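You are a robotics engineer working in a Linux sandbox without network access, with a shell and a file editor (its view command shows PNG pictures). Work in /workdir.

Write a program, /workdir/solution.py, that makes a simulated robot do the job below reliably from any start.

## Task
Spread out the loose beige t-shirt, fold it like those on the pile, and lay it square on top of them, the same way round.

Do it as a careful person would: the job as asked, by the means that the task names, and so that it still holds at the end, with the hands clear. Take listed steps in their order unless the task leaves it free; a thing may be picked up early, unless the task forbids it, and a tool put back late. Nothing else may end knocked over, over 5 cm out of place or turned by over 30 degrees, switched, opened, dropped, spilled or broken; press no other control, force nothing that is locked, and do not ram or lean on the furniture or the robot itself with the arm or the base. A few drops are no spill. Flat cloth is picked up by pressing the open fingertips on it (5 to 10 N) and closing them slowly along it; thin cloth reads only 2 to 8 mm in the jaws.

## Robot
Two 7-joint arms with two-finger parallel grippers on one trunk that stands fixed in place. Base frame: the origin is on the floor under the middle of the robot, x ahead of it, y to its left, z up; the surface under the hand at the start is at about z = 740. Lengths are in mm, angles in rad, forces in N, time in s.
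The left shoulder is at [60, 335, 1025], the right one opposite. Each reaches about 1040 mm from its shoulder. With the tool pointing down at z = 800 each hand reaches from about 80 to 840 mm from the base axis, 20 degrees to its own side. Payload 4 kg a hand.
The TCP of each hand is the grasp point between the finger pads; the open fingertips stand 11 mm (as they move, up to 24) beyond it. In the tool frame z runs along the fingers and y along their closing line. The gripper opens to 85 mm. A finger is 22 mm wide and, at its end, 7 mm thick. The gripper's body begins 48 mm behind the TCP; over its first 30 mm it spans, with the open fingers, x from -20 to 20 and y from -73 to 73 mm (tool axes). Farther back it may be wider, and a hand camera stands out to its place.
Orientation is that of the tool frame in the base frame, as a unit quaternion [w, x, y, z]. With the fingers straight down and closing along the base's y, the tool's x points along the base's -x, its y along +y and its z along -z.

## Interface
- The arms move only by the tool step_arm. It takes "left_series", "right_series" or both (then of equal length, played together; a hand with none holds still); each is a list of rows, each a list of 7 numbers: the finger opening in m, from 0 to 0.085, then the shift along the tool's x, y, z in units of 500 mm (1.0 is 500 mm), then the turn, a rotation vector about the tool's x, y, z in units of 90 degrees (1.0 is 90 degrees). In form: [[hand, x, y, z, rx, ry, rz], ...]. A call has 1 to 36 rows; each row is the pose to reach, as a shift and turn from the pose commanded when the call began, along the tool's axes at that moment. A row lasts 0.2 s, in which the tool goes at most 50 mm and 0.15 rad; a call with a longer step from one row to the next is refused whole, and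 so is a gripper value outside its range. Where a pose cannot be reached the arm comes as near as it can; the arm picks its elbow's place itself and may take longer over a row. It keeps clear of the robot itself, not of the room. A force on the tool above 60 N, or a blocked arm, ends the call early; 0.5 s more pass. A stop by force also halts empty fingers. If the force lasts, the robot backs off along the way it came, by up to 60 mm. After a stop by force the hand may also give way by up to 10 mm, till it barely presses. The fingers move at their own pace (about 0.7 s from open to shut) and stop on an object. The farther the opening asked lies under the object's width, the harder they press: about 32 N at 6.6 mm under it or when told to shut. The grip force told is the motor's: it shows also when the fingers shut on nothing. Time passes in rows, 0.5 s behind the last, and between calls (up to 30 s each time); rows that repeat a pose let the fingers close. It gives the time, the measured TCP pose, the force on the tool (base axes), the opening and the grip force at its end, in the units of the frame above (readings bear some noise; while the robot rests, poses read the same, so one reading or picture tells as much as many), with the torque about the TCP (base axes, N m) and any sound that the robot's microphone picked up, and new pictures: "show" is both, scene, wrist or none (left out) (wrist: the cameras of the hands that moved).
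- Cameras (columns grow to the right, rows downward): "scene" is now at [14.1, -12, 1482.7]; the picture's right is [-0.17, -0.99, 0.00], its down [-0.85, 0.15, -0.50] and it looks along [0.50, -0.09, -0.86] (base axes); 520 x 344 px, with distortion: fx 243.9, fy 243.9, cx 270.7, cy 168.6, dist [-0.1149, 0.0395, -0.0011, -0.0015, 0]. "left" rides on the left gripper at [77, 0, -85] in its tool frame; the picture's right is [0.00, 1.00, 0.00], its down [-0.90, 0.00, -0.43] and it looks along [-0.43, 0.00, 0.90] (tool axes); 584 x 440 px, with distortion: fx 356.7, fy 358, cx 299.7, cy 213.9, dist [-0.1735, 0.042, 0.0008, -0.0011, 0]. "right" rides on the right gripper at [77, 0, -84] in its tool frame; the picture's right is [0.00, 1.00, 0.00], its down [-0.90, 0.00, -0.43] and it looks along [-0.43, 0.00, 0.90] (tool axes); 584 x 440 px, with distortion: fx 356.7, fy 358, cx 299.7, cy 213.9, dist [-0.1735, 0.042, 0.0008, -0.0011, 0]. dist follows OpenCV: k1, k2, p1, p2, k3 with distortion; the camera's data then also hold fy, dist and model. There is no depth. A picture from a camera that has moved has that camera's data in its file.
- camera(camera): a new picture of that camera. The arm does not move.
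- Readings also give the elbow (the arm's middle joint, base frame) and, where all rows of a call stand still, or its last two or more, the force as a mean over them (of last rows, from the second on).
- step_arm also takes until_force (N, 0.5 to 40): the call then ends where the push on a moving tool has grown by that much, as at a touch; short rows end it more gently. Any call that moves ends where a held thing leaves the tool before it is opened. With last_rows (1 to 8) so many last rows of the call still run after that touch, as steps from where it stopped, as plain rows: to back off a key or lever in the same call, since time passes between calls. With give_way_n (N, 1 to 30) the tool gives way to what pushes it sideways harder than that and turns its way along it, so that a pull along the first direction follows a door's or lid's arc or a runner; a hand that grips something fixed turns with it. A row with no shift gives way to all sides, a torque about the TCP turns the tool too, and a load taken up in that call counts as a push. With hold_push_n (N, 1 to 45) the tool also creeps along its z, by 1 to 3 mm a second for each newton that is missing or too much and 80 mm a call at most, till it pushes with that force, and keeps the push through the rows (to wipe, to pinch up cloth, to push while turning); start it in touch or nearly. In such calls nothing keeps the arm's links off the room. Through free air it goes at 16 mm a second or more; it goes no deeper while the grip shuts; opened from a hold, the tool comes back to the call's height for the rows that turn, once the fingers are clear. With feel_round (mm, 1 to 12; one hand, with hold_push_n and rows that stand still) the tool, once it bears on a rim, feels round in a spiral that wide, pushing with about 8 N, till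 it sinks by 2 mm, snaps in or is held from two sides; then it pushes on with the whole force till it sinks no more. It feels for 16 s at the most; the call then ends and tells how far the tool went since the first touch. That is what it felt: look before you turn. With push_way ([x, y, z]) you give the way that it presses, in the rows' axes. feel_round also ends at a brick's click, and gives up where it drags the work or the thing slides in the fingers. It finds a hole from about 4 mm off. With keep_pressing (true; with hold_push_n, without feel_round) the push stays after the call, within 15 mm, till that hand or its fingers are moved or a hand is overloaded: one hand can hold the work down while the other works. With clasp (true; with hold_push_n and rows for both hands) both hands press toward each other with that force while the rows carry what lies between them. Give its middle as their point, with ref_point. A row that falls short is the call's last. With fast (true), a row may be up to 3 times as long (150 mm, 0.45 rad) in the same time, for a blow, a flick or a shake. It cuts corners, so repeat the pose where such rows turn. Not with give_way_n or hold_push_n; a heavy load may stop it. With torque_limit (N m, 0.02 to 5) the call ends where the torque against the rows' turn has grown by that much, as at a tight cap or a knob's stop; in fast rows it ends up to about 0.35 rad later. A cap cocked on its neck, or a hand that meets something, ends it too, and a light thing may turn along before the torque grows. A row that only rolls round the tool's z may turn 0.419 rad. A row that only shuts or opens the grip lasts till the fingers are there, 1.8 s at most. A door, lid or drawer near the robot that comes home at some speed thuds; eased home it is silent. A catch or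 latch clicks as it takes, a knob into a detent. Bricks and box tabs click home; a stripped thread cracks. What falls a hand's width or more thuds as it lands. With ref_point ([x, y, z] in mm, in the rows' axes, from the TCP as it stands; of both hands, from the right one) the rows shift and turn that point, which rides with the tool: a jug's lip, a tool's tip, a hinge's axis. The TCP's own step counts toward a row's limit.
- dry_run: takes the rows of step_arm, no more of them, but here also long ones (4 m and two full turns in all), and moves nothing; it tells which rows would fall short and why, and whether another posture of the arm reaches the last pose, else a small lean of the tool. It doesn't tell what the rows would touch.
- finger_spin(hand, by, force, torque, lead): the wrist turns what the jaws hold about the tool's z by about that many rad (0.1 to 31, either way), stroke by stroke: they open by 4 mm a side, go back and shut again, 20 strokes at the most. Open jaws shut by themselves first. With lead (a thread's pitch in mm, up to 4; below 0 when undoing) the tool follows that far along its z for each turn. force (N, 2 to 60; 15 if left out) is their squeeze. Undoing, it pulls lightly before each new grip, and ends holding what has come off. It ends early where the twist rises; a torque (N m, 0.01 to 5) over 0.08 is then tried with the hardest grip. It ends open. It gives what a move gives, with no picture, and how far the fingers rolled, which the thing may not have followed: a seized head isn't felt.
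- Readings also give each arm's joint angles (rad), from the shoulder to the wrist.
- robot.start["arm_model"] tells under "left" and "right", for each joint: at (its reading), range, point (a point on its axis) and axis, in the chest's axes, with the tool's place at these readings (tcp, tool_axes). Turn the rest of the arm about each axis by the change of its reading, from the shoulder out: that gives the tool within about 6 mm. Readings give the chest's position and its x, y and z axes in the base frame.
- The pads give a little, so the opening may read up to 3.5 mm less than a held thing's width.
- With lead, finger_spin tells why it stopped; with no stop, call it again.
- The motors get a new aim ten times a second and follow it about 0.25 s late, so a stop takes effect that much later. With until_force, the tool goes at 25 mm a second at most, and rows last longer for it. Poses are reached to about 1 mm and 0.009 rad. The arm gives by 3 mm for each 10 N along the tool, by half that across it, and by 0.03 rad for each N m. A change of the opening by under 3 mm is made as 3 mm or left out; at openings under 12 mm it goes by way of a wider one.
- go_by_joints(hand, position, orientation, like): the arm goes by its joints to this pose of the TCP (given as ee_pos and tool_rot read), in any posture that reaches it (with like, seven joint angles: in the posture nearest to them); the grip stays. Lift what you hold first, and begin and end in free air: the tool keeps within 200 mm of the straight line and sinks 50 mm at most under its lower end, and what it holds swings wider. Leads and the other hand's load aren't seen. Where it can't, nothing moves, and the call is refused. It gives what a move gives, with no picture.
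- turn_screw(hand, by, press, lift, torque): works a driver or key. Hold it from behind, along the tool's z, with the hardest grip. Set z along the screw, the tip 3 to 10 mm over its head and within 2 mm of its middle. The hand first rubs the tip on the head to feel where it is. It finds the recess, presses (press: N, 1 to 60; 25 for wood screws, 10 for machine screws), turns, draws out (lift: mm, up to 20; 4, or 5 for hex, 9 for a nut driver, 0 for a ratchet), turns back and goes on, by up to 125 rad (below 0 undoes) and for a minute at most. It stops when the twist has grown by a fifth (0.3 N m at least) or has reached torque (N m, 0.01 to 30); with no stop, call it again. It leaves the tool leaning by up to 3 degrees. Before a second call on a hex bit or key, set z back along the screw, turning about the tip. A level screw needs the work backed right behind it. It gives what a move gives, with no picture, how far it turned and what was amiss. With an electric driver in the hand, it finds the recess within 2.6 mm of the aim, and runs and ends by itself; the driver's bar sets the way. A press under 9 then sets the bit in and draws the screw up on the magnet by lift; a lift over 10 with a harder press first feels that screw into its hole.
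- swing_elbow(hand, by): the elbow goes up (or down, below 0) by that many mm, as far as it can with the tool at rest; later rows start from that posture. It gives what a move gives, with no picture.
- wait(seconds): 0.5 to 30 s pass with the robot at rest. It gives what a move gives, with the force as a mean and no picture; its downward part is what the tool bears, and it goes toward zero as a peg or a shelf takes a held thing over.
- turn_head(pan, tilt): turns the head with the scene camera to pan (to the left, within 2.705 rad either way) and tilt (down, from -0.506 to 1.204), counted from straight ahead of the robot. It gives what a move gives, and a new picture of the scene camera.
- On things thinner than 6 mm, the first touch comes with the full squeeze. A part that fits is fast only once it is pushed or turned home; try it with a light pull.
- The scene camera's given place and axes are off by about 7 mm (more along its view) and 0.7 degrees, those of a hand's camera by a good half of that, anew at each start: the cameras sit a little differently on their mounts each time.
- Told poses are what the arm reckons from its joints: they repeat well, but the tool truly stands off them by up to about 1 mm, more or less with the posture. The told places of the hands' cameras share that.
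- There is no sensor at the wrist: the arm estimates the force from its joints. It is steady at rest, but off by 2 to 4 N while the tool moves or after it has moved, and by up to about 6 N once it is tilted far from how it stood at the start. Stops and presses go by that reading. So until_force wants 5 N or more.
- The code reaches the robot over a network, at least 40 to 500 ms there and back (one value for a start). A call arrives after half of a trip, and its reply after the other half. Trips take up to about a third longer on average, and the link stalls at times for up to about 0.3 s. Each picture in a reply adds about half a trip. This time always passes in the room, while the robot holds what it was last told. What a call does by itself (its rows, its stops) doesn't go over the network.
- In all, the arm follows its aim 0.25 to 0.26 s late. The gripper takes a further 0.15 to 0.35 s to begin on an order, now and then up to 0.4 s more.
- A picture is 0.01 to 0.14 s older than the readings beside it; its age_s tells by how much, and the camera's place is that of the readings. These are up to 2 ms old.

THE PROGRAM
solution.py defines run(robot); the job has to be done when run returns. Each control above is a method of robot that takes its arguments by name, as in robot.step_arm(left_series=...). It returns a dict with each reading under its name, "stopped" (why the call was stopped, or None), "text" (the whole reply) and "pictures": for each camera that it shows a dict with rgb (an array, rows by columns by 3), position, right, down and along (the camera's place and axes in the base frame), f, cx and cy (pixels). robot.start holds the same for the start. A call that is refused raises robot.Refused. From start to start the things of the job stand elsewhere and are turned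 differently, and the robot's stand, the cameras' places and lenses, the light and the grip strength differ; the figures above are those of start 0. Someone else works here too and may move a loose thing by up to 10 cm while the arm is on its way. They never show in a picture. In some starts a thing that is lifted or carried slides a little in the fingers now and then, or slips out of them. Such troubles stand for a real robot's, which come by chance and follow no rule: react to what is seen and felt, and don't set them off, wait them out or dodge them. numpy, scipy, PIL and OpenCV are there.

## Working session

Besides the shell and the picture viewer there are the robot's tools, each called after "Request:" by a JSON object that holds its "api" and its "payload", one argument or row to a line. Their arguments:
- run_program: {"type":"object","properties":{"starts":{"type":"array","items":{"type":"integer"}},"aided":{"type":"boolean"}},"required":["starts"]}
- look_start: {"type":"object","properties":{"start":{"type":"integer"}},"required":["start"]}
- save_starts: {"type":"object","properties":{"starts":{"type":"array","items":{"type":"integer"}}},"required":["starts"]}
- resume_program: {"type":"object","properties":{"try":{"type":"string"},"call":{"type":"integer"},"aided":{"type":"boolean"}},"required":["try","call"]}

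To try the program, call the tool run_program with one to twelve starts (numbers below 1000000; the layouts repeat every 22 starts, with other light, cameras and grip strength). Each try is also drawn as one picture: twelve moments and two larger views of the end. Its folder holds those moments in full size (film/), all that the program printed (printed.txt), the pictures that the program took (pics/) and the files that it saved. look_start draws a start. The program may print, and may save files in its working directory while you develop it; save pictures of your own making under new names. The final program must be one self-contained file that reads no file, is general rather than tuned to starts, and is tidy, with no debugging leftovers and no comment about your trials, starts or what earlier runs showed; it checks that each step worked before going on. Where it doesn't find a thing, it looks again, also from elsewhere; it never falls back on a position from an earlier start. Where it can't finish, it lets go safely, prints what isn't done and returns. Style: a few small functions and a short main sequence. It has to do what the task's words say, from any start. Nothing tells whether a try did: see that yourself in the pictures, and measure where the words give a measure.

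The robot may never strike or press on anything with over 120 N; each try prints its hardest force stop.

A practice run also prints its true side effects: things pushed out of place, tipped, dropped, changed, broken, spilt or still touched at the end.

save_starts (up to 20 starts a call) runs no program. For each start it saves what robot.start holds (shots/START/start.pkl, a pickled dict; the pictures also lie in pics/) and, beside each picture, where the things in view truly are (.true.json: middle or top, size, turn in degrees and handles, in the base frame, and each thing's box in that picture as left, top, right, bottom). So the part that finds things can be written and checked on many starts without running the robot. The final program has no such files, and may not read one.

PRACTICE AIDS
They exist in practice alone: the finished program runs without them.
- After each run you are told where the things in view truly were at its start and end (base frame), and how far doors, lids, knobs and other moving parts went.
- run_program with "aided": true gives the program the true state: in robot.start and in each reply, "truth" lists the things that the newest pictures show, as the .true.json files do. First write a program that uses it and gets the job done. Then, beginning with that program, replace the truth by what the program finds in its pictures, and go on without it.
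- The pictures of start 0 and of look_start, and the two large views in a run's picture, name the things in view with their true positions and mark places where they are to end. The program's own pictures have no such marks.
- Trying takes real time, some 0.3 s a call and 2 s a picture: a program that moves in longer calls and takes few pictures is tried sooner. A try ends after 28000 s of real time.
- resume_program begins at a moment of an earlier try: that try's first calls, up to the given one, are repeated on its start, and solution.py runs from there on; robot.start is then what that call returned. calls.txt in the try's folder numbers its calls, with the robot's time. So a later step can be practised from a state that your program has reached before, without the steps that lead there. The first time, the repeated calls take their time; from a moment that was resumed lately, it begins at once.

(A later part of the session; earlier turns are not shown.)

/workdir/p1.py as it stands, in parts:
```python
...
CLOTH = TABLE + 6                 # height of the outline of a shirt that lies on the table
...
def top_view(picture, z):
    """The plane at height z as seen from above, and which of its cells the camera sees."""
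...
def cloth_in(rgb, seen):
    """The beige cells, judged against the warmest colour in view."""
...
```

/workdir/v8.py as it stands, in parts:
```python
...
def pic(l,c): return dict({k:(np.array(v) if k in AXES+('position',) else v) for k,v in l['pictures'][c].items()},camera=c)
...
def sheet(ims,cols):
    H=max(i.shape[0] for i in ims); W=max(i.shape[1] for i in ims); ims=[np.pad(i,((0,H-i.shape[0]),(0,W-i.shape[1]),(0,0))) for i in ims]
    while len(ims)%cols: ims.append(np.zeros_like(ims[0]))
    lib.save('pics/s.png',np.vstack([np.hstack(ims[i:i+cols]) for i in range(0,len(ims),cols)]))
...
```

```bash
cd /workdir; cat > st.sh <<'E'
for r in runs/$1_*; do echo "${r##*start}: $(grep SEE $r/log.txt | awk '{printf "%s ", $2}') | $(cat $r/printed.txt | cut -c1-150 | tr '\n' ';') $(grep CRASH $r/log.txt)"; done
E
sh st.sh 021
```

```text
44: heaped heaped hem flat flat flat flat flat flat flat flat flat flat flat  | slide: the cloth has been moved; looking again;slide: the cloth has been moved; looking again;slide: the cloth has been moved; looking again;slide: the cloth has been moved; looking again;slide: the cloth has been moved; looking again;slide: the cloth has been moved; looking again;slide: the cloth has been moved; looking again;slide: the cloth has been moved; looking again;slide: the cloth has been moved; looking again;slide: the cloth has been moved; looking again;slide: the cloth has been moved; looking again; 
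45: heaped heaped hem flat flat flat flat flat flat flat flat flat flat flat  | slide: the cloth has been moved; looking again;slide: the cloth has been moved; looking again;slide: the cloth has been moved; looking again;slide: the cloth has been moved; looking again;slide: the cloth has been moved; looking again;slide: the cloth has been moved; looking again;slide: the cloth has been moved; looking again;slide: the cloth has been moved; looking again;slide: the cloth has been moved; looking again;slide: the cloth has been moved; looking again;slide: the cloth has been moved; looking again; 
46: heaped heaped hem flat flat left strip folded  |  
47: heaped heaped heaped heaped heaped heaped heaped heaped heaped heaped heaped heaped heaped heaped  | slide: the cloth has been moved; looking again;slide: the cloth has been moved; looking again;slide: the cloth has been moved; looking again;slide: the cloth has been moved; looking again;slide: the cloth has been moved; looking again;slide: the cloth has been moved; looking again;slide: the cloth has been moved; looking again;slide: the cloth has been moved; looking again;slide: the cloth has been moved; looking again;slide: the cloth has been moved; looking again;slide: the cloth has been moved; looking again;slide: the cloth has been moved; looking again;slide: the cloth has been moved; looking again;slide: the cloth has been moved; looking again; 
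48: heaped heaped heaped heaped heaped heaped heaped heaped heaped heaped heaped heaped heaped  | slide: the cloth has been moved; looking again;slide: the cloth has been moved; looking again;slide: the cloth has been moved; looking again;slide: the cloth has been moved; looking again;slide: the cloth has been moved; looking again;slide: the cloth has been moved; looking again;slide: the cloth has been moved; looking again;slide: the cloth has been moved; looking again;slide: the cloth has been moved; looking again;slide: the cloth has been moved; looking again;slide: the cloth has been moved; looking again;turn_out_sleeve: a hand fell short of its goal; looking again;Not done: a hand fell short of its goal; CRASH Traceback (most recent call last):
49: heaped heaped hem flat flat flat flat flat flat left strip folded  | slide: the cloth has been moved; looking again;slide: the cloth has been moved; looking again;slide: the cloth has been moved; looking again;slide: the cloth has been moved; looking again; 
53: heaped heaped hem flat flat flat flat flat flat flat flat flat flat flat  | slide: the cloth has been moved; looking again;slide: the cloth has been moved; looking again;slide: the cloth has been moved; looking again;slide: the cloth has been moved; looking again;slide: the cloth has been moved; looking again;slide: the cloth has been moved; looking again;slide: the cloth has been moved; looking again;slide: the cloth has been moved; looking again;slide: the cloth has been moved; looking again;slide: the cloth has been moved; looking again;slide: the cloth has been moved; looking again; 
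55: heaped heaped hem flat flat flat flat flat flat flat flat flat flat flat  | slide: the cloth has been moved; looking again;slide: the cloth has been moved; looking again;slide: the cloth has been moved; looking again;slide: the cloth has been moved; looking again;slide: the cloth has been moved; looking again;slide: the cloth has been moved; looking again;slide: the cloth has been moved; looking again;slide: the cloth has been moved; looking again;slide: the cloth has been moved; looking again;slide: the cloth has been moved; looking again;slide: the cloth has been moved; looking again; 
57: heaped heaped heaped heaped heaped heaped heaped heaped heaped heaped heaped heaped heaped heaped  | slide: the cloth has been moved; looking again;slide: the cloth has been moved; looking again;slide: the cloth has been moved; looking again;slide: the cloth has been moved; looking again;slide: the cloth has been moved; looking again;slide: the cloth has been moved; looking again;slide: the cloth has been moved; looking again;slide: the cloth has been moved; looking again;slide: the cloth has been moved; looking again;slide: the cloth has been moved; looking again;slide: the cloth has been moved; looking again;slide: the cloth has been moved; looking again;slide: the cloth has been moved; looking again;slide: the cloth has been moved; looking again; 
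59: heaped heaped hem flat flat flat flat flat flat flat flat flat flat flat  | slide: the cloth has been moved; looking again;slide: the cloth has been moved; looking again;slide: the cloth has been moved; looking again;slide: the cloth has been moved; looking again;slide: the cloth has been moved; looking again;slide: the cloth has been moved; looking again;slide: the cloth has been moved; looking again;slide: the cloth has been moved; looking again;slide: the cloth has been moved; looking again;slide: the cloth has been moved; looking again;slide: the cloth has been moved; looking again; 
```

```bash
cd /workdir; tail -32 runs/021_start48/log.txt | grep -v "^  " | cut -c1-260; cat > v11.py <<'E'
from v8 import *
ims=[]
for k in (47,48,57,45):
    L=pickle.load(open(f'runs/021_start{k}/log.pkl','rb')); i=[i for i,l in enumerate(L) if l['tag'].startswith('slide.approach')][2]
    a,seen=top_view(pic(L[i-1],'scene'),CLOTH); ca=cloth_in(a,seen); b,_=top_view(pic(L[i],'scene'),CLOTH); cb=cloth_in(b,seen)
    im=b.astype(np.uint8); new=cb&~ndimage.binary_dilation(ca,iterations=4); im[new]=[255,0,0]; im[ca&~ndimage.binary_erosion(ca)]=[0,255,0]
    ims+=[im[::-1,::-1],L[i]['pictures']['scene']['rgb']]
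sheet(ims,4)
E
python v11.py
```

```text
<run_path>.Trouble: a hand fell short of its goal

During handling of the above exception, another exception occurred:

Traceback (most recent call last):
<run_path>.Trouble: a hand fell short of its goal
```

View /workdir/pics/s.png

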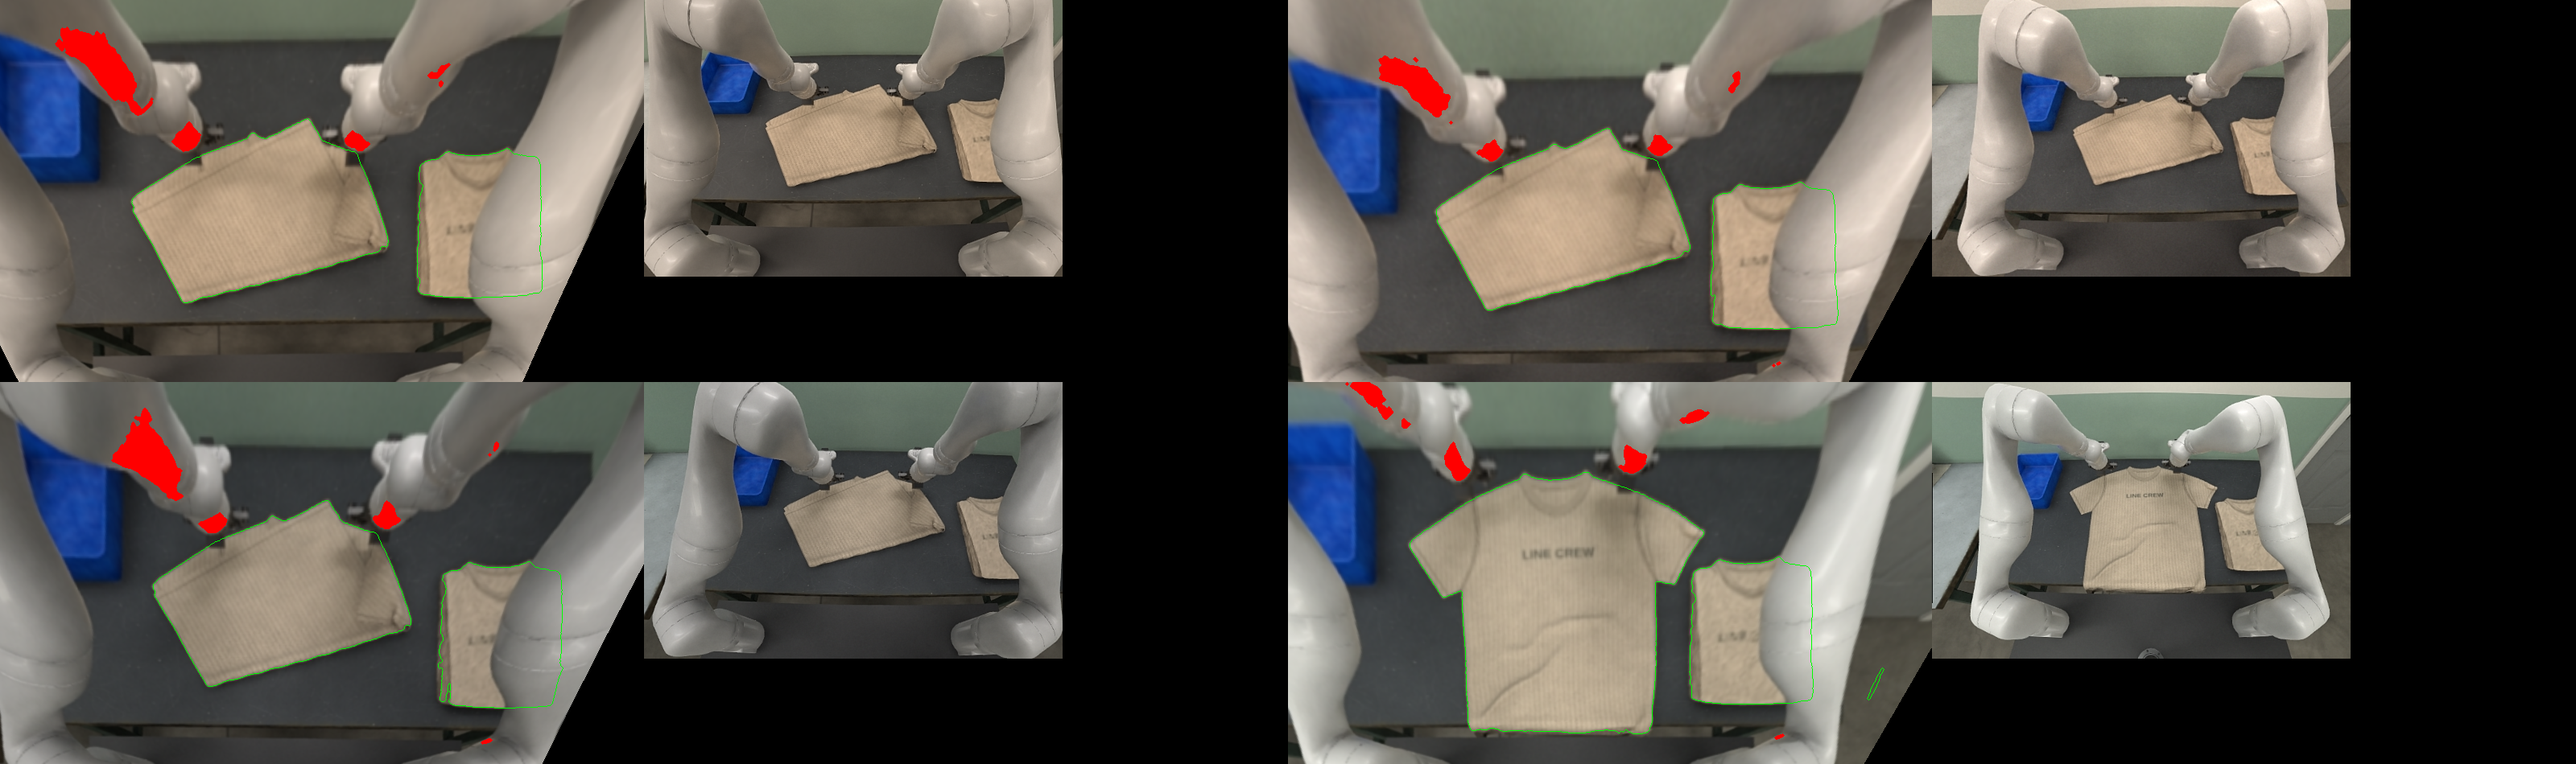

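```bash
cd /workdir && wc -l p1.py p2.py dbg.py && cat p1.py
```

```text
  267 p1.py
  420 p2.py
   38 dbg.py
  725 total
"""Spread out the loose t-shirt, fold it like those on the pile and lay it on top of them.

Lengths are in mm and angles in degrees. A shirt's own frame has its origin at the back of the
neck, x toward the collar and y to the left.
"""
import cv2
import numpy as np
from scipy import ndimage
from scipy.optimize import least_squares
from scipy.spatial import cKDTree
from scipy.spatial.transform import Rotation

TABLE = 740.0
CLOTH = TABLE + 6                 # height of the outline of a shirt that lies on the table
HANDS = ('left', 'right')
SIDE = {'left': 1, 'right': -1}
AXES = ('right', 'down', 'along')

CELL = 2.0                        # pictures are redrawn from above on this grid
GRID = np.stack(np.meshgrid(np.arange(100, 1050, CELL), np.arange(-900, 700, CELL), indexing='ij'), -1)

PEAK, HEM, HALF_WIDTH = 21, -675, 245
HALF = [(0, 0), (2, 45), (PEAK, 76), (3, 96), (-6, 143), (-32, 205), (-147, 362), (-272, 278),
        (-250, 240), (HEM, HALF_WIDTH)]
PATTERN = np.array(HALF + [(x, -y) for x, y in HALF[:0:-1]], float)

# A crease is (heading of its normal, distance from the neck). What lies beyond a stray crease is
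# turned over on top; what lies beyond any other is out of sight.
STRAY = {'hem': (194, 335), 'sleeve': (-70, 172)}
LEFT, RIGHT, WHOLE, HALVED = {'left': (90, 135)}, {'right': (-90, 135)}, {'end': (180, 640)}, {'end': (180, 345)}
SHAPES = {
    'heaped': STRAY,
    'hem up': {'hem': STRAY['hem']},
    'sleeve in': {'sleeve': STRAY['sleeve'], **WHOLE},
    'flat': WHOLE,
    'left folded': {**LEFT, **WHOLE},
    'right folded': {**RIGHT, **WHOLE},
    'strip': {**LEFT, **RIGHT, **WHOLE},
    'folded': {**LEFT, **RIGHT, **HALVED},
}


class Trouble(Exception):
    """A step did not go as planned."""


def heading(angle):
    return np.array([np.cos(np.radians(angle)), np.sin(np.radians(angle))])


def turn(angle):
    return np.array([heading(angle), heading(angle + 90)]).T


# ---------------------------------------------------------------- pictures

def remounted(picture, error):
    """The picture with its camera shifted and turned, in its own axes, by a mounting error."""
    axes = np.array([picture[k] for k in AXES]).T
    turned = axes @ Rotation.from_rotvec(error[3:]).as_matrix()
    return dict(picture, position=picture['position'] + axes @ error[:3], **dict(zip(AXES, turned.T)))


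def rays_to(picture, points, z):
    points = np.concatenate([points, np.full(points.shape[:-1] + (1,), z)], -1)
    return (points - picture['position']) @ np.array([picture[k] for k in AXES]).T


def where_rays_land(picture, rays, z):
    rays, eye = rays @ np.array([picture[k] for k in AXES]), picture['position']
    return (eye + rays * (z - eye[2]) / rays[:, 2:])[:, :2]


def top_view(picture, z):
    """The plane at height z as seen from above, and which of its cells the camera sees."""
    rays = rays_to(picture, GRID, z)
    x, y = (np.clip(rays[..., i] / np.maximum(rays[..., 2], 1), -2, 2) for i in (0, 1))
    k1, k2, p1, p2, k3 = picture['dist']
    r2 = x * x + y * y
    bend = 1 + r2 * (k1 + r2 * (k2 + r2 * k3))
    u = picture['cx'] + picture['f'] * (x * bend + 2 * p1 * x * y + p2 * (r2 + 2 * x * x))
    v = picture['cy'] + picture['fy'] * (y * bend + 2 * p2 * x * y + p1 * (r2 + 2 * y * y))
    rows, columns = picture['rgb'].shape[:2]
    seen = (r2 < 3) & (u > 2) & (u < columns - 3) & (v > 2) & (v < rows - 3)
    if picture['camera'] in HANDS:
        seen &= y < np.clip(np.abs(x) - 0.08, 0.08, 0.3)          # the shut fingers hide the rest
    u, v = (np.where(seen, w, -9).astype(np.float32) for w in (u, v))
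    rgb = cv2.GaussianBlur(picture['rgb'].astype(np.float32), (0, 0), 0.6)
    return cv2.remap(rgb, u, v, cv2.INTER_LINEAR), seen


def cloth_in(rgb, seen):
    """The beige cells, judged against the warmest colour in view."""
    warmth = rgb[..., 0] - rgb[..., 2]
    if not seen.any() or np.percentile(warmth[seen], 98) < 8:
        return np.zeros_like(seen)
    share = rgb / np.median(rgb[seen & (warmth >= 0.75 * np.percentile(warmth[seen], 98))], 0)
    light = share.mean(-1)
    tint = cv2.GaussianBlur(share[..., 0] - share[..., 2], (0, 0), 1) / np.maximum(light, 0.05)
    return ndimage.binary_fill_holes(ndimage.binary_opening(seen & (light > 0.6) & (tint > -0.11), iterations=2))


def patches_in(cloth):
    """The separate pieces of cloth, largest first."""
    labels, count = ndimage.label(ndimage.binary_opening(cloth, iterations=7))
    cores = [labels == k for k in range(1, count + 1)]
    cores = sorted((c for c in cores if c.sum() * CELL ** 2 > 60 ** 2), key=np.sum, reverse=True)
    return [ndimage.binary_dilation(c, iterations=12, mask=cloth) for c in cores]


def outline_of(patch, seen):
    """Points on the patch's edge, without those where the view cuts it off."""
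    contours = cv2.findContours(patch.astype(np.uint8), cv2.RETR_EXTERNAL, cv2.CHAIN_APPROX_NONE)[0]
    columns, rows = np.vstack(contours)[:, 0].T
    return GRID[rows, columns][ndimage.binary_erosion(seen, iterations=3)[rows, columns]]


def outline_near(picture, place, z):
    rgb, seen = top_view(picture, z)
    close = np.linalg.norm(GRID - place, axis=-1) < 200
    patch = max(patches_in(cloth_in(rgb, seen)), key=lambda p: (p & close).sum(), default=None)
    if patch is None or not (patch & close).any():
        raise Trouble(f"the {picture['camera']} camera shows no cloth where it should")
    return outline_of(patch, seen)


def mounting_errors(scene, hand_pictures, place):
    """The errors of the three cameras that make all their views of one outline agree."""
    names = ('scene',) + HANDS
    spread = np.outer([1, 0.55, 0.55], [3.5, 3.5, 5, 0.007, 0.007, 0.007])
    line = outline_near(scene, place, CLOTH)
    stretches = [line[i] for i in cKDTree(line).query_ball_point(line, 8) if len(i) > 3]
    normals = np.array([np.linalg.eigh(np.cov(s.T))[1][:, 0] for s in stretches])
    views = [(scene, rays_to(scene, np.array([s.mean(0) for s in stretches]), CLOTH))]
    views += [(p, rays_to(p, outline_near(p, place, CLOTH)[::5], CLOTH)) for p in hand_pictures]

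    def landed(x):
        errors = dict(zip(names, x.reshape(3, 6) * spread))
        points = [where_rays_land(remounted(p, errors[p['camera']]), rays, CLOTH) for p, rays in views]
        return points[0], np.vstack(points[1:])

    def disagreement(x, match, weight):
        theirs, ours = landed(x)
        return np.r_[((ours - theirs[match]) * normals[match]).sum(1) * weight, x]

    x = np.zeros(18)
    for slack in (40, 20, 10, 6, 4, 4):
        theirs, ours = landed(x)
        apart, match = cKDTree(theirs).query(ours)
        x = least_squares(disagreement, x, args=(match, 0.25 / np.hypot(1, (apart / slack) ** 2))).x
    return dict(zip(names, x.reshape(3, 6) * spread))


def far_edge_of_table(scene, place):
    """The x of the sharpest change of colour beyond a place on the table."""
    rgb, seen = top_view(scene, TABLE)
    bare = seen & ~ndimage.binary_dilation(cloth_in(rgb, seen), iterations=5)
    bare &= np.abs(GRID[..., 1] - place[1]) < 250
    change = np.linalg.norm(ndimage.gaussian_filter1d(rgb, 2, axis=0, order=1), axis=-1)
    rows = [i for i in range(len(GRID)) if GRID[i, 0, 0] > place[0] and bare[i].sum() > 60]
    return GRID[max(rows, key=lambda i: np.median(change[i, bare[i]])), 0, 0]


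def height_of_top(first, second, place):
    """The height at which two views of the cloth around a place show the same markings."""
    around = (np.abs(GRID - place) < [130, 90]).all(-1)

    def likeness(z):
        (a, seen_a), (b, seen_b) = top_view(first, z), top_view(second, z)
        return np.corrcoef(*(v.mean(-1)[around & seen_a & seen_b] for v in (a, b)))[0, 1]

    rough = max(np.arange(TABLE + 8, TABLE + 130, 12), key=likeness)
    return max(rough + np.arange(-8, 9, 4), key=likeness)


# ---------------------------------------------------------------- the shirt's shape

def mirror(points, crease):
    normal = heading(crease[0])
    return points - 2 * np.multiply.outer(np.dot(points, normal) - crease[1], normal)


def cut(polygon, normal, distance):
    """The part of a polygon that lies short of a line."""
    beyond, kept = polygon @ normal - distance, []
    for i, point in enumerate(polygon):
        if (beyond[i - 1] < 0) != (beyond[i] < 0):
            kept.append(point + (polygon[i - 1] - point) * beyond[i] / (beyond[i] - beyond[i - 1]))
        if beyond[i] < 0:
            kept.append(point)
    return np.array(kept).reshape(-1, 2)


def beyond_polygon(points, polygon):
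    """Distance from the polygon's edge, below zero inside it."""
    edges = np.roll(polygon, -1, 0) - polygon
    offsets = points[:, None] - polygon
    along = np.clip((offsets * edges).sum(-1) / ((edges ** 2).sum(-1) + 1e-9), 0, 1)
    distance = np.linalg.norm(offsets - along[..., None] * edges, axis=-1).min(1)
    straddles = (offsets[..., 1] < 0) != (offsets[..., 1] < edges[:, 1])
    leftward = (edges[:, 0] * offsets[..., 1] - edges[:, 1] * offsets[..., 0]) * edges[:, 1] > 0
    return np.where((straddles & leftward).sum(1) % 2, -distance, distance)


class Shirt:
    """The sewing pattern, creased into one of the shapes and fitted to an outline."""

    def __init__(self, outline, shape):
        self.outline, self.shape = outline, shape
        self.slack = np.array([(4 if name in STRAY else 0.1, 15) for name in SHAPES[shape]])
        guesses = [self.guess(angle) for angle in range(-45, 46, 9)]
        best = min(guesses, key=lambda x: np.abs(self.gaps(x)).mean())
        limit = np.r_[[np.inf] * 3, [3] * self.slack.size]
        best = least_squares(self.cost, best, bounds=(-limit, limit), loss='soft_l1', x_scale='jac', max_nfev=30).x
        self.misfit = np.sqrt(np.mean(self.gaps(best) ** 2))

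    def guess(self, angle):
        """Parameters that put the pattern, at this heading, within the outline's bounds."""
        x = np.r_[0, 0, angle, np.zeros(self.slack.size)]
        self.gaps(x)
        seen, model = self.outline @ turn(angle), np.vstack(self.pieces)
        x[:2] = turn(angle) @ (seen.min(0) + seen.max(0) - model.min(0) - model.max(0)) / 2
        return x

    def gaps(self, x):
        """Take on these parameters; tell how far the outline lies outside the model."""
        self.neck, self.angle = x[:2], x[2]
        changes = x[3:].reshape(-1, 2) * self.slack
        self.creases = {name: crease + change for (name, crease), change in zip(SHAPES[self.shape].items(), changes)}
        self.pieces = [PATTERN]
        for name, (angle, distance) in self.creases.items():
            flaps = [cut(p, -heading(angle), -distance) for p in self.pieces if name in STRAY]
            kept = [cut(p, heading(angle), distance) for p in self.pieces]
            self.pieces = [p for p in kept + [mirror(p, (angle, distance)) for p in flaps] if len(p) > 2]
        points = self.own(self.outline[::4])
        return np.min([np.full(len(points), 999)] + [beyond_polygon(points, p) for p in self.pieces], 0)

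    def cost(self, x):
        return np.r_[self.gaps(x) / 5, x[3:]]

    def at(self, x, y):
        return self.neck + turn(self.angle) @ [x, y]

    def own(self, points):
        return (points - self.neck) @ turn(self.angle)

    def turned_over(self, name, x, y):
        """Where a point of the pattern beyond the named crease has come to lie."""
        return self.at(*mirror(np.array([x, y], float), self.creases[name]))

    def edge(self, point, outward):
        """How far out from a point the outline really runs; zero where none runs near it."""
        out, aside = ((self.outline - point) @ turn(outward)).T
        close = (np.abs(aside) < 15) & (np.abs(out) < 35)
        return np.percentile(out[close], 70) if close.sum() > 4 else 0.0

    def bounds(self):
        """The near, far, right and left end of a shirt with both sides folded, in its own frame."""
        return -self.creases['end'][1], PEAK, -self.creases['right'][1], self.creases['left'][1]

    def size(self):
        near, far, right, left = self.bounds()
        return np.array([far - near, left - right])

    def middle(self):
        near, far, right, left = self.bounds()
        return self.at((near + far) / 2, (right + left) / 2)
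```

```bash
cd /workdir && cat p2.py
```

```text
# ---------------------------------------------------------------- the arms

UP = np.array([0, 0, 1.0])
HAND_LENGTH, WRIST_NEAREST, WRIST_FARTHEST = 310, 265, 708
ELBOW_UP = [0, 0.6, 0, 1.4, 0, 1.1, 0]


def tool(yaw=180, lean=0, toward=0):
    """Fingers down with the camera facing yaw - 180, their tips then swung toward a heading."""
    swing = Rotation.from_rotvec(np.radians(lean) * np.r_[heading(toward - 90), 0])
    return swing * Rotation.from_euler('z', yaw, degrees=True) * Rotation.from_quat([0, 1, 0, 0])


def shoulder(hand):
    return np.array([60, 335 * SIDE[hand], 1025.0])


def within_reach(hand, place, attitude):
    """The attitude, tilted as little as is needed to bring the wrist within the arm's reach."""
    way, fingers = place - shoulder(hand), attitude.apply(UP)
    length = np.linalg.norm(way)
    angle = np.arccos(np.clip(fingers @ way / length, -1, 1))
    cosines = (length ** 2 + HAND_LENGTH ** 2 - np.square([WRIST_NEAREST, WRIST_FARTHEST])) / (2 * HAND_LENGTH * length)
    axis = np.cross(fingers, way)
    excess = angle - np.clip(angle, *np.arccos(np.clip(cosines, -1, 1)))
    return Rotation.from_rotvec(excess * axis / np.linalg.norm(axis)) * attitude


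def level(hand, spot, yaw, lean=0):
    """An attitude that reaches the spot with both fingertips equally low, leaning about as asked."""
    for angle in sorted(range(-60, 61, 2), key=lambda a: abs(a - lean)):
        attitude = tool(yaw, angle, yaw - 180)
        wrists = np.array([[*spot, TABLE + 30], [*spot, TABLE + 70]]) - HAND_LENGTH * attitude.apply(UP)
        reach = np.linalg.norm(wrists - shoulder(hand), axis=1)
        if WRIST_NEAREST + 5 < reach.min() and reach.max() < WRIST_FARTHEST - 8:
            return attitude
    return tool(yaw, lean, yaw - 180)


def rows_between(start, goal, step):
    """Poses for the hands, one row apart, along straight lines."""
    def apart(a, b):
        return max(max(np.linalg.norm(a[h][0] - b[h][0]) / step, (a[h][1].inv() * b[h][1]).magnitude() / 0.135)
                   for h in a)

    def pose(hand, share):
        (p0, q0), (p1, q1) = start[hand], goal[hand]
        place = p0 + share * (p1 - p0)
        return place, within_reach(hand, place, q0 * Rotation.from_rotvec(share * (q0.inv() * q1).as_rotvec()))

    rows, share, stride = [{h: pose(h, 0) for h in start}], 0, 1 / np.ceil(max(1, apart(start, goal)))
    while share < 1 - 1e-9:
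        for more in min(stride, 1 - share) * 0.7 ** np.arange(20):
            row = {h: pose(h, share + more) for h in start}
            if apart(rows[-1], row) <= 1.03:
                break
        rows.append(row)
        share += more
    return rows[1:]


class Arms:
    """Moves of one or both hands; a pose is (place of the TCP, attitude)."""

    def __init__(self, robot):
        self.robot, self.state = robot, robot.start
        self.gap = {h: float(np.clip(robot.start[h + '_finger_gap'], 0, 85)) for h in HANDS}

    def pose(self, hand):
        return np.array(self.state[hand + '_ee_pos'], float), Rotation.from_quat(np.roll(self.state[hand + '_tool_rot'], -1))

    def call(self, series, **options):
        self.state = self.robot.step_arm(**{h + '_series': rows for h, rows in series.items()}, **options)
        if self.state['stopped']:
            raise Trouble(self.state['stopped'])

    def row(self, hand, place, attitude):
        p0, q0 = self.pose(hand)
        shift, spin = q0.inv().apply(place - p0) / 500, (q0.inv() * attitude).as_rotvec() / (np.pi / 2)
        return [self.gap[hand] / 1000, *shift.tolist(), *spin.tolist()]

    def follow(self, paths, step=45, gap=None, rest=0, show='none', **options):
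        """Lead the hands together through their lists of poses."""
        if gap is not None:
            self.gap.update(dict.fromkeys(paths, gap))
        stations = [{h: self.pose(h) for h in paths}]
        stations += [{h: (np.array(p, float), q) for h, (p, q) in zip(paths, poses)} for poses in zip(*paths.values())]
        rows = [row for a, b in zip(stations, stations[1:]) for row in rows_between(a, b, step)]
        rows += rows[-1:] * rest
        while rows:
            turned = [max((self.pose(h)[1].inv() * row[h][1]).magnitude() for h in paths) for row in rows[:36]]
            count = next((i for i, angle in enumerate(turned) if i and angle > 2.8), len(turned))
            now, rows = rows[:count], rows[count:]
            self.call({h: [self.row(h, *row[h]) for row in now] for h in paths}, show='none' if rows else show, **options)
            if any(np.linalg.norm((self.pose(h)[0] - now[-1][h][0])[:2]) > 25 for h in paths):
                raise Trouble('a hand fell short of its goal')

    def go(self, poses, **options):
        self.follow({h: [pose] for h, pose in poses.items()}, **options)

    def shift(self, shifts, **options):
        """Lead the hands through lists of shifts from where they are."""
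        self.follow({h: [(self.pose(h)[0] + s, self.pose(h)[1]) for s in path] for h, path in shifts.items()}, **options)

    def grip(self, hands, gap, rows=1, **options):
        self.gap.update(dict.fromkeys(hands, gap))
        self.call({h: [[gap / 1000, 0, 0, 0, 0, 0, 0]] * rows for h in hands}, show='none', **options)

    def hover(self, spots, gap, height=TABLE + 75, **options):
        """Bring the fingertips over spots, each given as (x and y, attitude)."""
        self.go({h: ([*(p - q.apply(8 * UP)[:2]), height], q) for h, (p, q) in spots.items()}, gap=gap, **options)

    def press(self, spots, gap, force):
        """Set the open fingertips on the cloth; returns the options that keep up the push."""
        self.hover(spots, gap, TABLE + 31 + 3 * (force < 5), step=15, rest=2)
        way = np.sum([self.pose(h)[1].inv().apply(-UP) for h in spots], 0)
        offset = np.mean([self.state[h + '_force'][2] for h in spots])
        push = {'hold_push_n': float(np.clip(force + offset, 1, 14)), 'push_way': (way / np.linalg.norm(way)).tolist()}
        self.grip(spots, gap, rows=3 + (force >= 5), **push)
        return push

    def pinch(self, spots, gap, inward, force=7):
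        """Pinch up the cloth; a hand that gets too little of it tries again farther toward inward."""
        for least in (3, 3, 1.5):
            self.grip(spots, 0, **self.press(spots, gap, force))
            missed = [h for h in spots if self.state[h + '_finger_gap'] < least]
            if not missed:
                return
            self.release(missed, gap, 45)
            spots = {h: (p + 10 * (inward - p) / np.linalg.norm(inward - p), q) for h, (p, q) in spots.items() if h in missed}
            force = min(force + 2, 10)
            self.hover(spots, gap)
        raise Trouble('the fingers got no cloth')

    def release(self, hands, gap, rise=90):
        self.grip(hands, gap)
        self.shift({h: [rise * UP] for h in hands})

    def parked(self, hand):
        return np.array([560, 480 * SIDE[hand], 1120.0]), tool()

    def unfurl(self):
        """Bring both arms, from whatever posture, out of the head's view with their elbows up."""
        place, attitude = self.parked('left')
        for hand in sorted(HANDS, key=lambda h: -SIDE[h] * self.pose(h)[0][1]):
            self.state = self.robot.go_by_joints(hand=hand, position=self.parked(hand)[0].tolist(), like=ELBOW_UP,
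                                                 orientation=np.roll(attitude.as_quat(), 1).tolist())

    def park(self):
        """Take the hands up and out of the head's view, the nearer one first."""
        for hand in sorted(HANDS, key=lambda h: self.pose(h)[0][0]):
            place, attitude = self.pose(hand)
            if np.linalg.norm(place - self.parked(hand)[0]) > 20:
                self.follow({hand: [(np.r_[place[:2], max(place[2], TABLE + 180)], attitude), self.parked(hand)]})

    def let_go(self):
        """Set down whatever cloth is held and take the hands away."""
        shut = [h for h in HANDS if self.gap[h] == 0]
        holding = [h for h in shut if self.state[h + '_finger_gap'] > 1]
        if holding:
            self.shift({h: [min(0, TABLE + 85 - self.pose(h)[0][2]) * UP] for h in holding})
        if shut:
            self.release(shut, 40, 60)
        self.park()


# ---------------------------------------------------------------- the workplace

class Bench:
    """What the cameras tell about the table, the pile and the loose shirt."""

    HEAD_POSES = ((0, 1.0), (-0.3, 1.0), (0.3, 1.0), (0, 0.8))

    def __init__(self, robot, arms):
        self.robot, self.arms = robot, arms
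        self.errors = {name: np.zeros(6) for name in ('scene',) + HANDS}
        self.free = np.ones(GRID.shape[:2], bool)

    def picture(self, camera):
        """The camera's picture in the latest reply."""
        picture = self.arms.state['pictures'][camera]
        placed = {k: np.array(picture[k], float) for k in ('position',) + AXES}
        return remounted(dict(picture, camera=camera, **placed), self.errors[camera])

    def cloth_patches(self, least):
        """Look with the head, from other angles if need be, till so many pieces of cloth show."""
        self.arms.park()
        for pan, tilt in self.HEAD_POSES:
            self.arms.state = self.robot.turn_head(pan=pan, tilt=tilt)
            self.scene = self.picture('scene')
            rgb, self.seen = top_view(self.scene, CLOTH)
            self.cloth = cloth_in(rgb, self.seen)
            patches = patches_in(self.cloth & self.free)
            if len(patches) >= least:
                return patches
        raise Trouble('the shirts are not to be seen')

    def disturbed(self):
        """Whether the latest scene picture shows cloth where the last full look showed none."""
        cloth = cloth_in(*top_view(self.picture('scene'), CLOTH))
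        new = cloth & self.seen & ~ndimage.binary_dilation(self.cloth, iterations=4)
        nearby = ndimage.binary_dilation(self.cloth, iterations=50)
        return ndimage.binary_opening(new & nearby, iterations=2).sum() * CELL ** 2 > 2500

    def survey(self):
        """True up the cameras on the loose shirt, then find the table's far edge and the pile."""
        for _ in range(3):
            place = GRID[self.cloth_patches(2)[0]].mean(0)
            pictures = []
            for ahead, twist in ((130, 0), (0, 90), (-40, 0)):
                self.arms.go({h: ([*(place + [ahead, 40 + 190 * SIDE[h]]), TABLE + 340], tool(180 + twist * SIDE[h]))
                              for h in HANDS}, gap=0, show='wrist')
                pictures += [self.picture(h) for h in HANDS]
            self.arms.park()
            self.arms.state['pictures'] = self.robot.camera(camera='scene')['pictures']
            if not self.disturbed():
                break
        else:
            raise Trouble('the shirt does not lie still')
        self.errors = mounting_errors(self.scene, pictures, place)
        loose, pile = (GRID[p].mean(0) for p in self.cloth_patches(2)[:2])
        self.far_edge = far_edge_of_table(self.scene, loose)
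        picture = self.from_above(pile, TABLE + 30)
        self.top = height_of_top(self.scene, picture, pile)
        self.measure_pile(picture, pile)

    def from_above(self, place, z):
        self.arms.go({'right': ([*(place - [62, 0]), z + 500], tool(180, 15))}, gap=0, show='wrist')
        return self.picture('right')

    def measure_pile(self, picture, place):
        self.pile = Shirt(outline_near(picture, place, self.top - 6), 'folded')
        if self.pile.misfit > 12:
            raise Trouble('the pile is not to be made out')
        self.free = (np.abs((GRID - self.pile.middle()) @ turn(self.pile.angle) - [15, -25]) > self.pile.size() / 2 + 40).any(-1)

    def shirt(self):
        """The loose shirt, in the shape that fits its outline best."""
        outline = outline_of(self.cloth_patches(1)[0], self.seen & self.free)
        return min((Shirt(outline, shape) for shape in SHAPES), key=lambda s: s.misfit + 3 * len(s.creases))

    def approach(self, spots, gap):
        """Hover over the spots, and make sure that nothing has been moved meanwhile."""
        self.arms.hover(spots, gap, show='scene')
        if self.disturbed():
            raise Trouble('the cloth has been moved')


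# ---------------------------------------------------------------- the steps

def working_place(bench, shirt):
    """Where the neck should lie for the shirt to be spread out between the pile and the table's edges."""
    return np.array([bench.far_edge - (82 if 'hem' in shirt.creases else 45), bench.pile.middle()[1] + 495])


def slide(arms, bench, shirt):
    """Draw the shirt by its shoulders to the working place, square to the table."""
    own = {'left': (-55, 185), 'right': (-50, -150)}
    spots = {h: (shirt.at(*own[h]), tool(180, 35)) for h in HANDS}
    goal = working_place(bench, shirt)
    goal[0] += np.clip(goal[0] - shirt.neck[0], 0, 8 if 'hem' in shirt.creases else 16)
    bench.approach(spots, 40)
    push = arms.press(spots, 40, 6)
    arms.shift({h: [[*(goal + own[h] - spots[h][0]), 0]] for h in HANDS}, step=20, **push)
    arms.shift({h: [70 * UP] for h in HANDS})


def turn_out_sleeve(arms, bench, shirt):
    """Take the sleeve that lies on the shirt by its cuff and lay it out to the side."""
    angle, cuff = shirt.angle, shirt.turned_over('sleeve', -162, -333)
    spots = {'right': (cuff, tool(angle + 166))}
    bench.approach(spots, 40)
    arms.pinch(spots, 40, shirt.turned_over('sleeve', -130, -230), force=4)
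    end = np.r_[shirt.at(-141, -368), TABLE + 32]
    crest = (arms.pose('right')[0] + end) / 2 + 105 * UP
    arms.follow({'right': [(crest, tool(angle + 198, 15, 30)), (end, tool(angle + 231, 30, 30))]}, step=30)
    arms.grip(['right'], 40)
    arms.shift({'right': [[31, -25, 0], [31, -25, 70]]}, step=15)


def free_left_corner(arms, bench, shirt, yaw):
    """Draw the turned-up hem back till its left corner is off the sleeve, and take that corner."""
    way = turn(yaw) @ [-125, 65]
    arms.shift({'left': [[*(0.15 * way), 20], [*way, 20]], 'right': [[*(0.15 * way), 40], [*way, 90]]}, step=20)
    arms.release(['left'], 40, 70)
    expected = shirt.turned_over('hem', HEM, HALF_WIDTH) + way + turn(yaw) @ [-20, -30]
    arms.hover({'left': (expected, tool(270 + yaw))}, 0, TABLE + 200, show='wrist')
    outline = outline_near(bench.picture('left'), expected, CLOTH)
    outline = outline[np.linalg.norm(outline - expected, axis=1) < 70]
    if not len(outline):
        raise Trouble('the corner of the hem is not to be seen')
    corner = outline[np.argmax(outline @ heading(yaw + 68))] + turn(yaw) @ [-14, -13]
    spots = {'left': (corner, level('left', corner, 270 + yaw))}
    arms.hover(spots, 50)
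    arms.pinch(spots, 50, corner + turn(yaw) @ [-100, -100])


def turn_down_hem(arms, bench, shirt):
    """Take both corners of the hem that lies up over the chest and lay it down toward the robot."""
    angle = shirt.angle
    yaw = angle + 2 * (shirt.creases['hem'][0] - 180)
    left, right = shirt.at(-328, 268), shirt.turned_over('hem', HEM + 22, -220)
    left += (shirt.edge(left, yaw + 90) - 10) * heading(yaw + 90)
    right += turn(yaw) @ [shirt.edge(right, yaw) - 18, 28 - shirt.edge(right - 10 * heading(yaw), yaw - 90)]
    spots = {'left': (left, tool(270 + yaw)), 'right': (right, level('right', right, 180 + yaw, 30))}
    bench.approach(spots, 40)
    arms.pinch(spots, 40, shirt.at(-250, 50))
    free_left_corner(arms, bench, shirt, yaw)
    paths = {}
    for hand, crest, height, yaws in (('left', (-410, 245), 235, (270 + yaw, 270 + angle)),
                                      ('right', (-305, -204), 345, (180 + yaw, 90 + angle))):
        start, attitude = arms.pose(hand)
        crest = np.r_[shirt.at(*crest), TABLE + height]
        end = np.r_[np.maximum(shirt.at(HEM + 15, 226 * SIDE[hand]), [172, -np.inf]), TABLE + 40]
        paths[hand] = [(start + 0.3 * (crest - start), attitude), (crest, tool(np.mean(yaws))), (end, tool(yaws[1]))]
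    arms.follow(paths, step=38)
    arms.release(HANDS, 50, 80)
    arms.go({h: ([450, 400 * SIDE[h], 1050], tool(180 + 30 * SIDE[h])) for h in HANDS})


def fold_side(arms, bench, shirt):
    """Lift a side by its fold line till it hangs free, and lay it back under the body."""
    line = bench.pile.size()[1] / 2 - 14
    if shirt.shape == 'flat':
        far = 'left' if shirt.neck[1] < 0 else 'right'
        beyond = max(25, abs(shirt.neck[1]))
    else:
        far, done = ('right', 'left') if 'left' in shirt.creases else ('left', 'right')
        line, beyond = np.clip(2 * line + 3 - shirt.creases[done][1], line - 12, line + 12), 25
    side, near = SIDE[far], HANDS[far == 'left']
    ends = {far: -45, near: max(HEM + 60, 45 - shirt.creases['end'][1])}
    spots = {h: (shirt.at(x, side * line), 180 + shirt.angle, 35 * (h == far)) for h, x in ends.items()}
    spots = {h: (p, level(h, p, yaw, lean)) for h, (p, yaw, lean) in spots.items()}
    arms.hover({near: spots[near]}, 50, TABLE + 160)
    bench.approach(spots, 50)
    arms.pinch(spots, 50, shirt.at(-330, side * line))
    paths = {}
    for hand, lift, taut in ((far, 230, 5), (near, 135, -7)):
        stations = ((0, -0.15 * lift, 0.25 * lift), (0, -lift, lift), (0, -lift, 0.85 * lift),
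                    (taut, 0, 10), (taut, beyond, 6))
        paths[hand] = [[*(turn(shirt.angle) @ [x, side * y]), z] for x, y, z in stations]
    arms.shift(paths, step=32)
    arms.release(HANDS, 25)


def fold_in_half(arms, bench, shirt):
    """Lift the strip across its middle and draw it back over its lower half, the ends staying on the table."""
    length, width = bench.pile.size()
    line = PEAK - length - 10
    edges = {h: shirt.creases[h][1] + shirt.edge(shirt.at(line, SIDE[h] * shirt.creases[h][1]), shirt.angle + 90 * SIDE[h])
             for h in HANDS}
    spots = {h: (shirt.at(line, SIDE[h] * (edges[h] - 27)), tool(shirt.angle + 180 + 90 * SIDE[h])) for h in HANDS}
    bench.approach(spots, 50)
    arms.pinch(spots, 50, shirt.at(line, 0))
    wider = np.clip((width - 8 - sum(edges.values())) / 2, 0, 14)
    stations = ((30, 55), (250, 240), (240, 205), (30, 160), (-105, 100), (-195, 10))
    arms.shift({h: [[*(turn(shirt.angle) @ [x, SIDE[h] * wider]), z] for x, z in stations] for h in HANDS}, step=35)
    arms.release(HANDS, 30)
    bench.underlap = shirt.creases['end'][1] + line - 16


def lay_on_pile(arms, bench, shirt):
    """Take the folded shirt by both side edges, hem included, and lay it on the pile from its near edge on."""
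    bench.measure_pile(bench.from_above(bench.pile.middle(), bench.top), bench.pile.middle())
    place, pile, top = shirt.middle(), bench.pile, bench.top
    shirt = Shirt(outline_near(bench.from_above(place, TABLE + 20), place, TABLE + 17), 'folded')
    near, far, right, left = shirt.bounds()
    hang = min(bench.underlap - 22, far - near - 60)
    spots = {}
    for hand, y in (('left', left), ('right', right)):
        outward = shirt.angle + 90 * SIDE[hand]
        spot = shirt.at(near + hang, y)
        spots[hand] = (spot + (shirt.edge(spot, outward) - 12) * heading(outward), tool(180 + shirt.angle, 30, shirt.angle))
    bench.approach(spots, 58)
    arms.pinch(spots, 58, shirt.at(near + hang - 100, 0))
    own = {h: (arms.pose(h)[0][:2] - shirt.middle()) @ turn(shirt.angle) for h in HANDS}
    lift = ((15, TABLE + 70), (0.6 * hang, TABLE + 20 + 0.85 * hang), (0.7 * hang, top + 82 + hang))
    lay = ((hang - 20, top + 82 + hang), (hang - 20, top + 22 + hang), (0.5 * hang, top + 22 + 0.7 * hang),
           (15, top + 97), (0, top + 47))
    for over, stations in ((shirt, lift), (pile, lay)):
        attitude = tool(180 + over.angle, 30, over.angle)
        arms.follow({h: [([*(over.middle() + turn(over.angle) @ (own[h] - [back, 0])), z], attitude) for back, z in stations]
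                     for h in HANDS}, step=28)
    arms.release(HANDS, 35, 100)


def next_step(bench, shirt):
    if shirt.misfit > 25:
        raise Trouble('the shirt lies in a shape that I cannot work from')
    if shirt.shape in ('heaped', 'hem up', 'sleeve in', 'flat'):
        if (np.abs(shirt.neck - working_place(bench, shirt)) > [22, 35]).any() or abs(shirt.angle) > 5:
            return slide
    return {'heaped': turn_out_sleeve, 'sleeve in': turn_out_sleeve, 'hem up': turn_down_hem, 'flat': fold_side,
            'left folded': fold_side, 'right folded': fold_side, 'strip': fold_in_half, 'folded': lay_on_pile}[shirt.shape]


def run(robot):
    arms = Arms(robot)
    bench = Bench(robot, arms)
    try:
        arms.unfurl()
        bench.survey()
        for _ in range(14):
            shirt = bench.shirt()
            step = next_step(bench, shirt)
            try:
                step(arms, bench, shirt)
                if step is lay_on_pile:
                    break
            except Trouble as trouble:
                print(f'{step.__name__}: {trouble}; looking again')
                arms.let_go()
        arms.park()
        bench.from_above(bench.pile.middle(), bench.top + 20)
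        arms.park()
    except (Trouble, robot.Refused) as trouble:
        print(f'Not done: {trouble}')
        arms.let_go()
```

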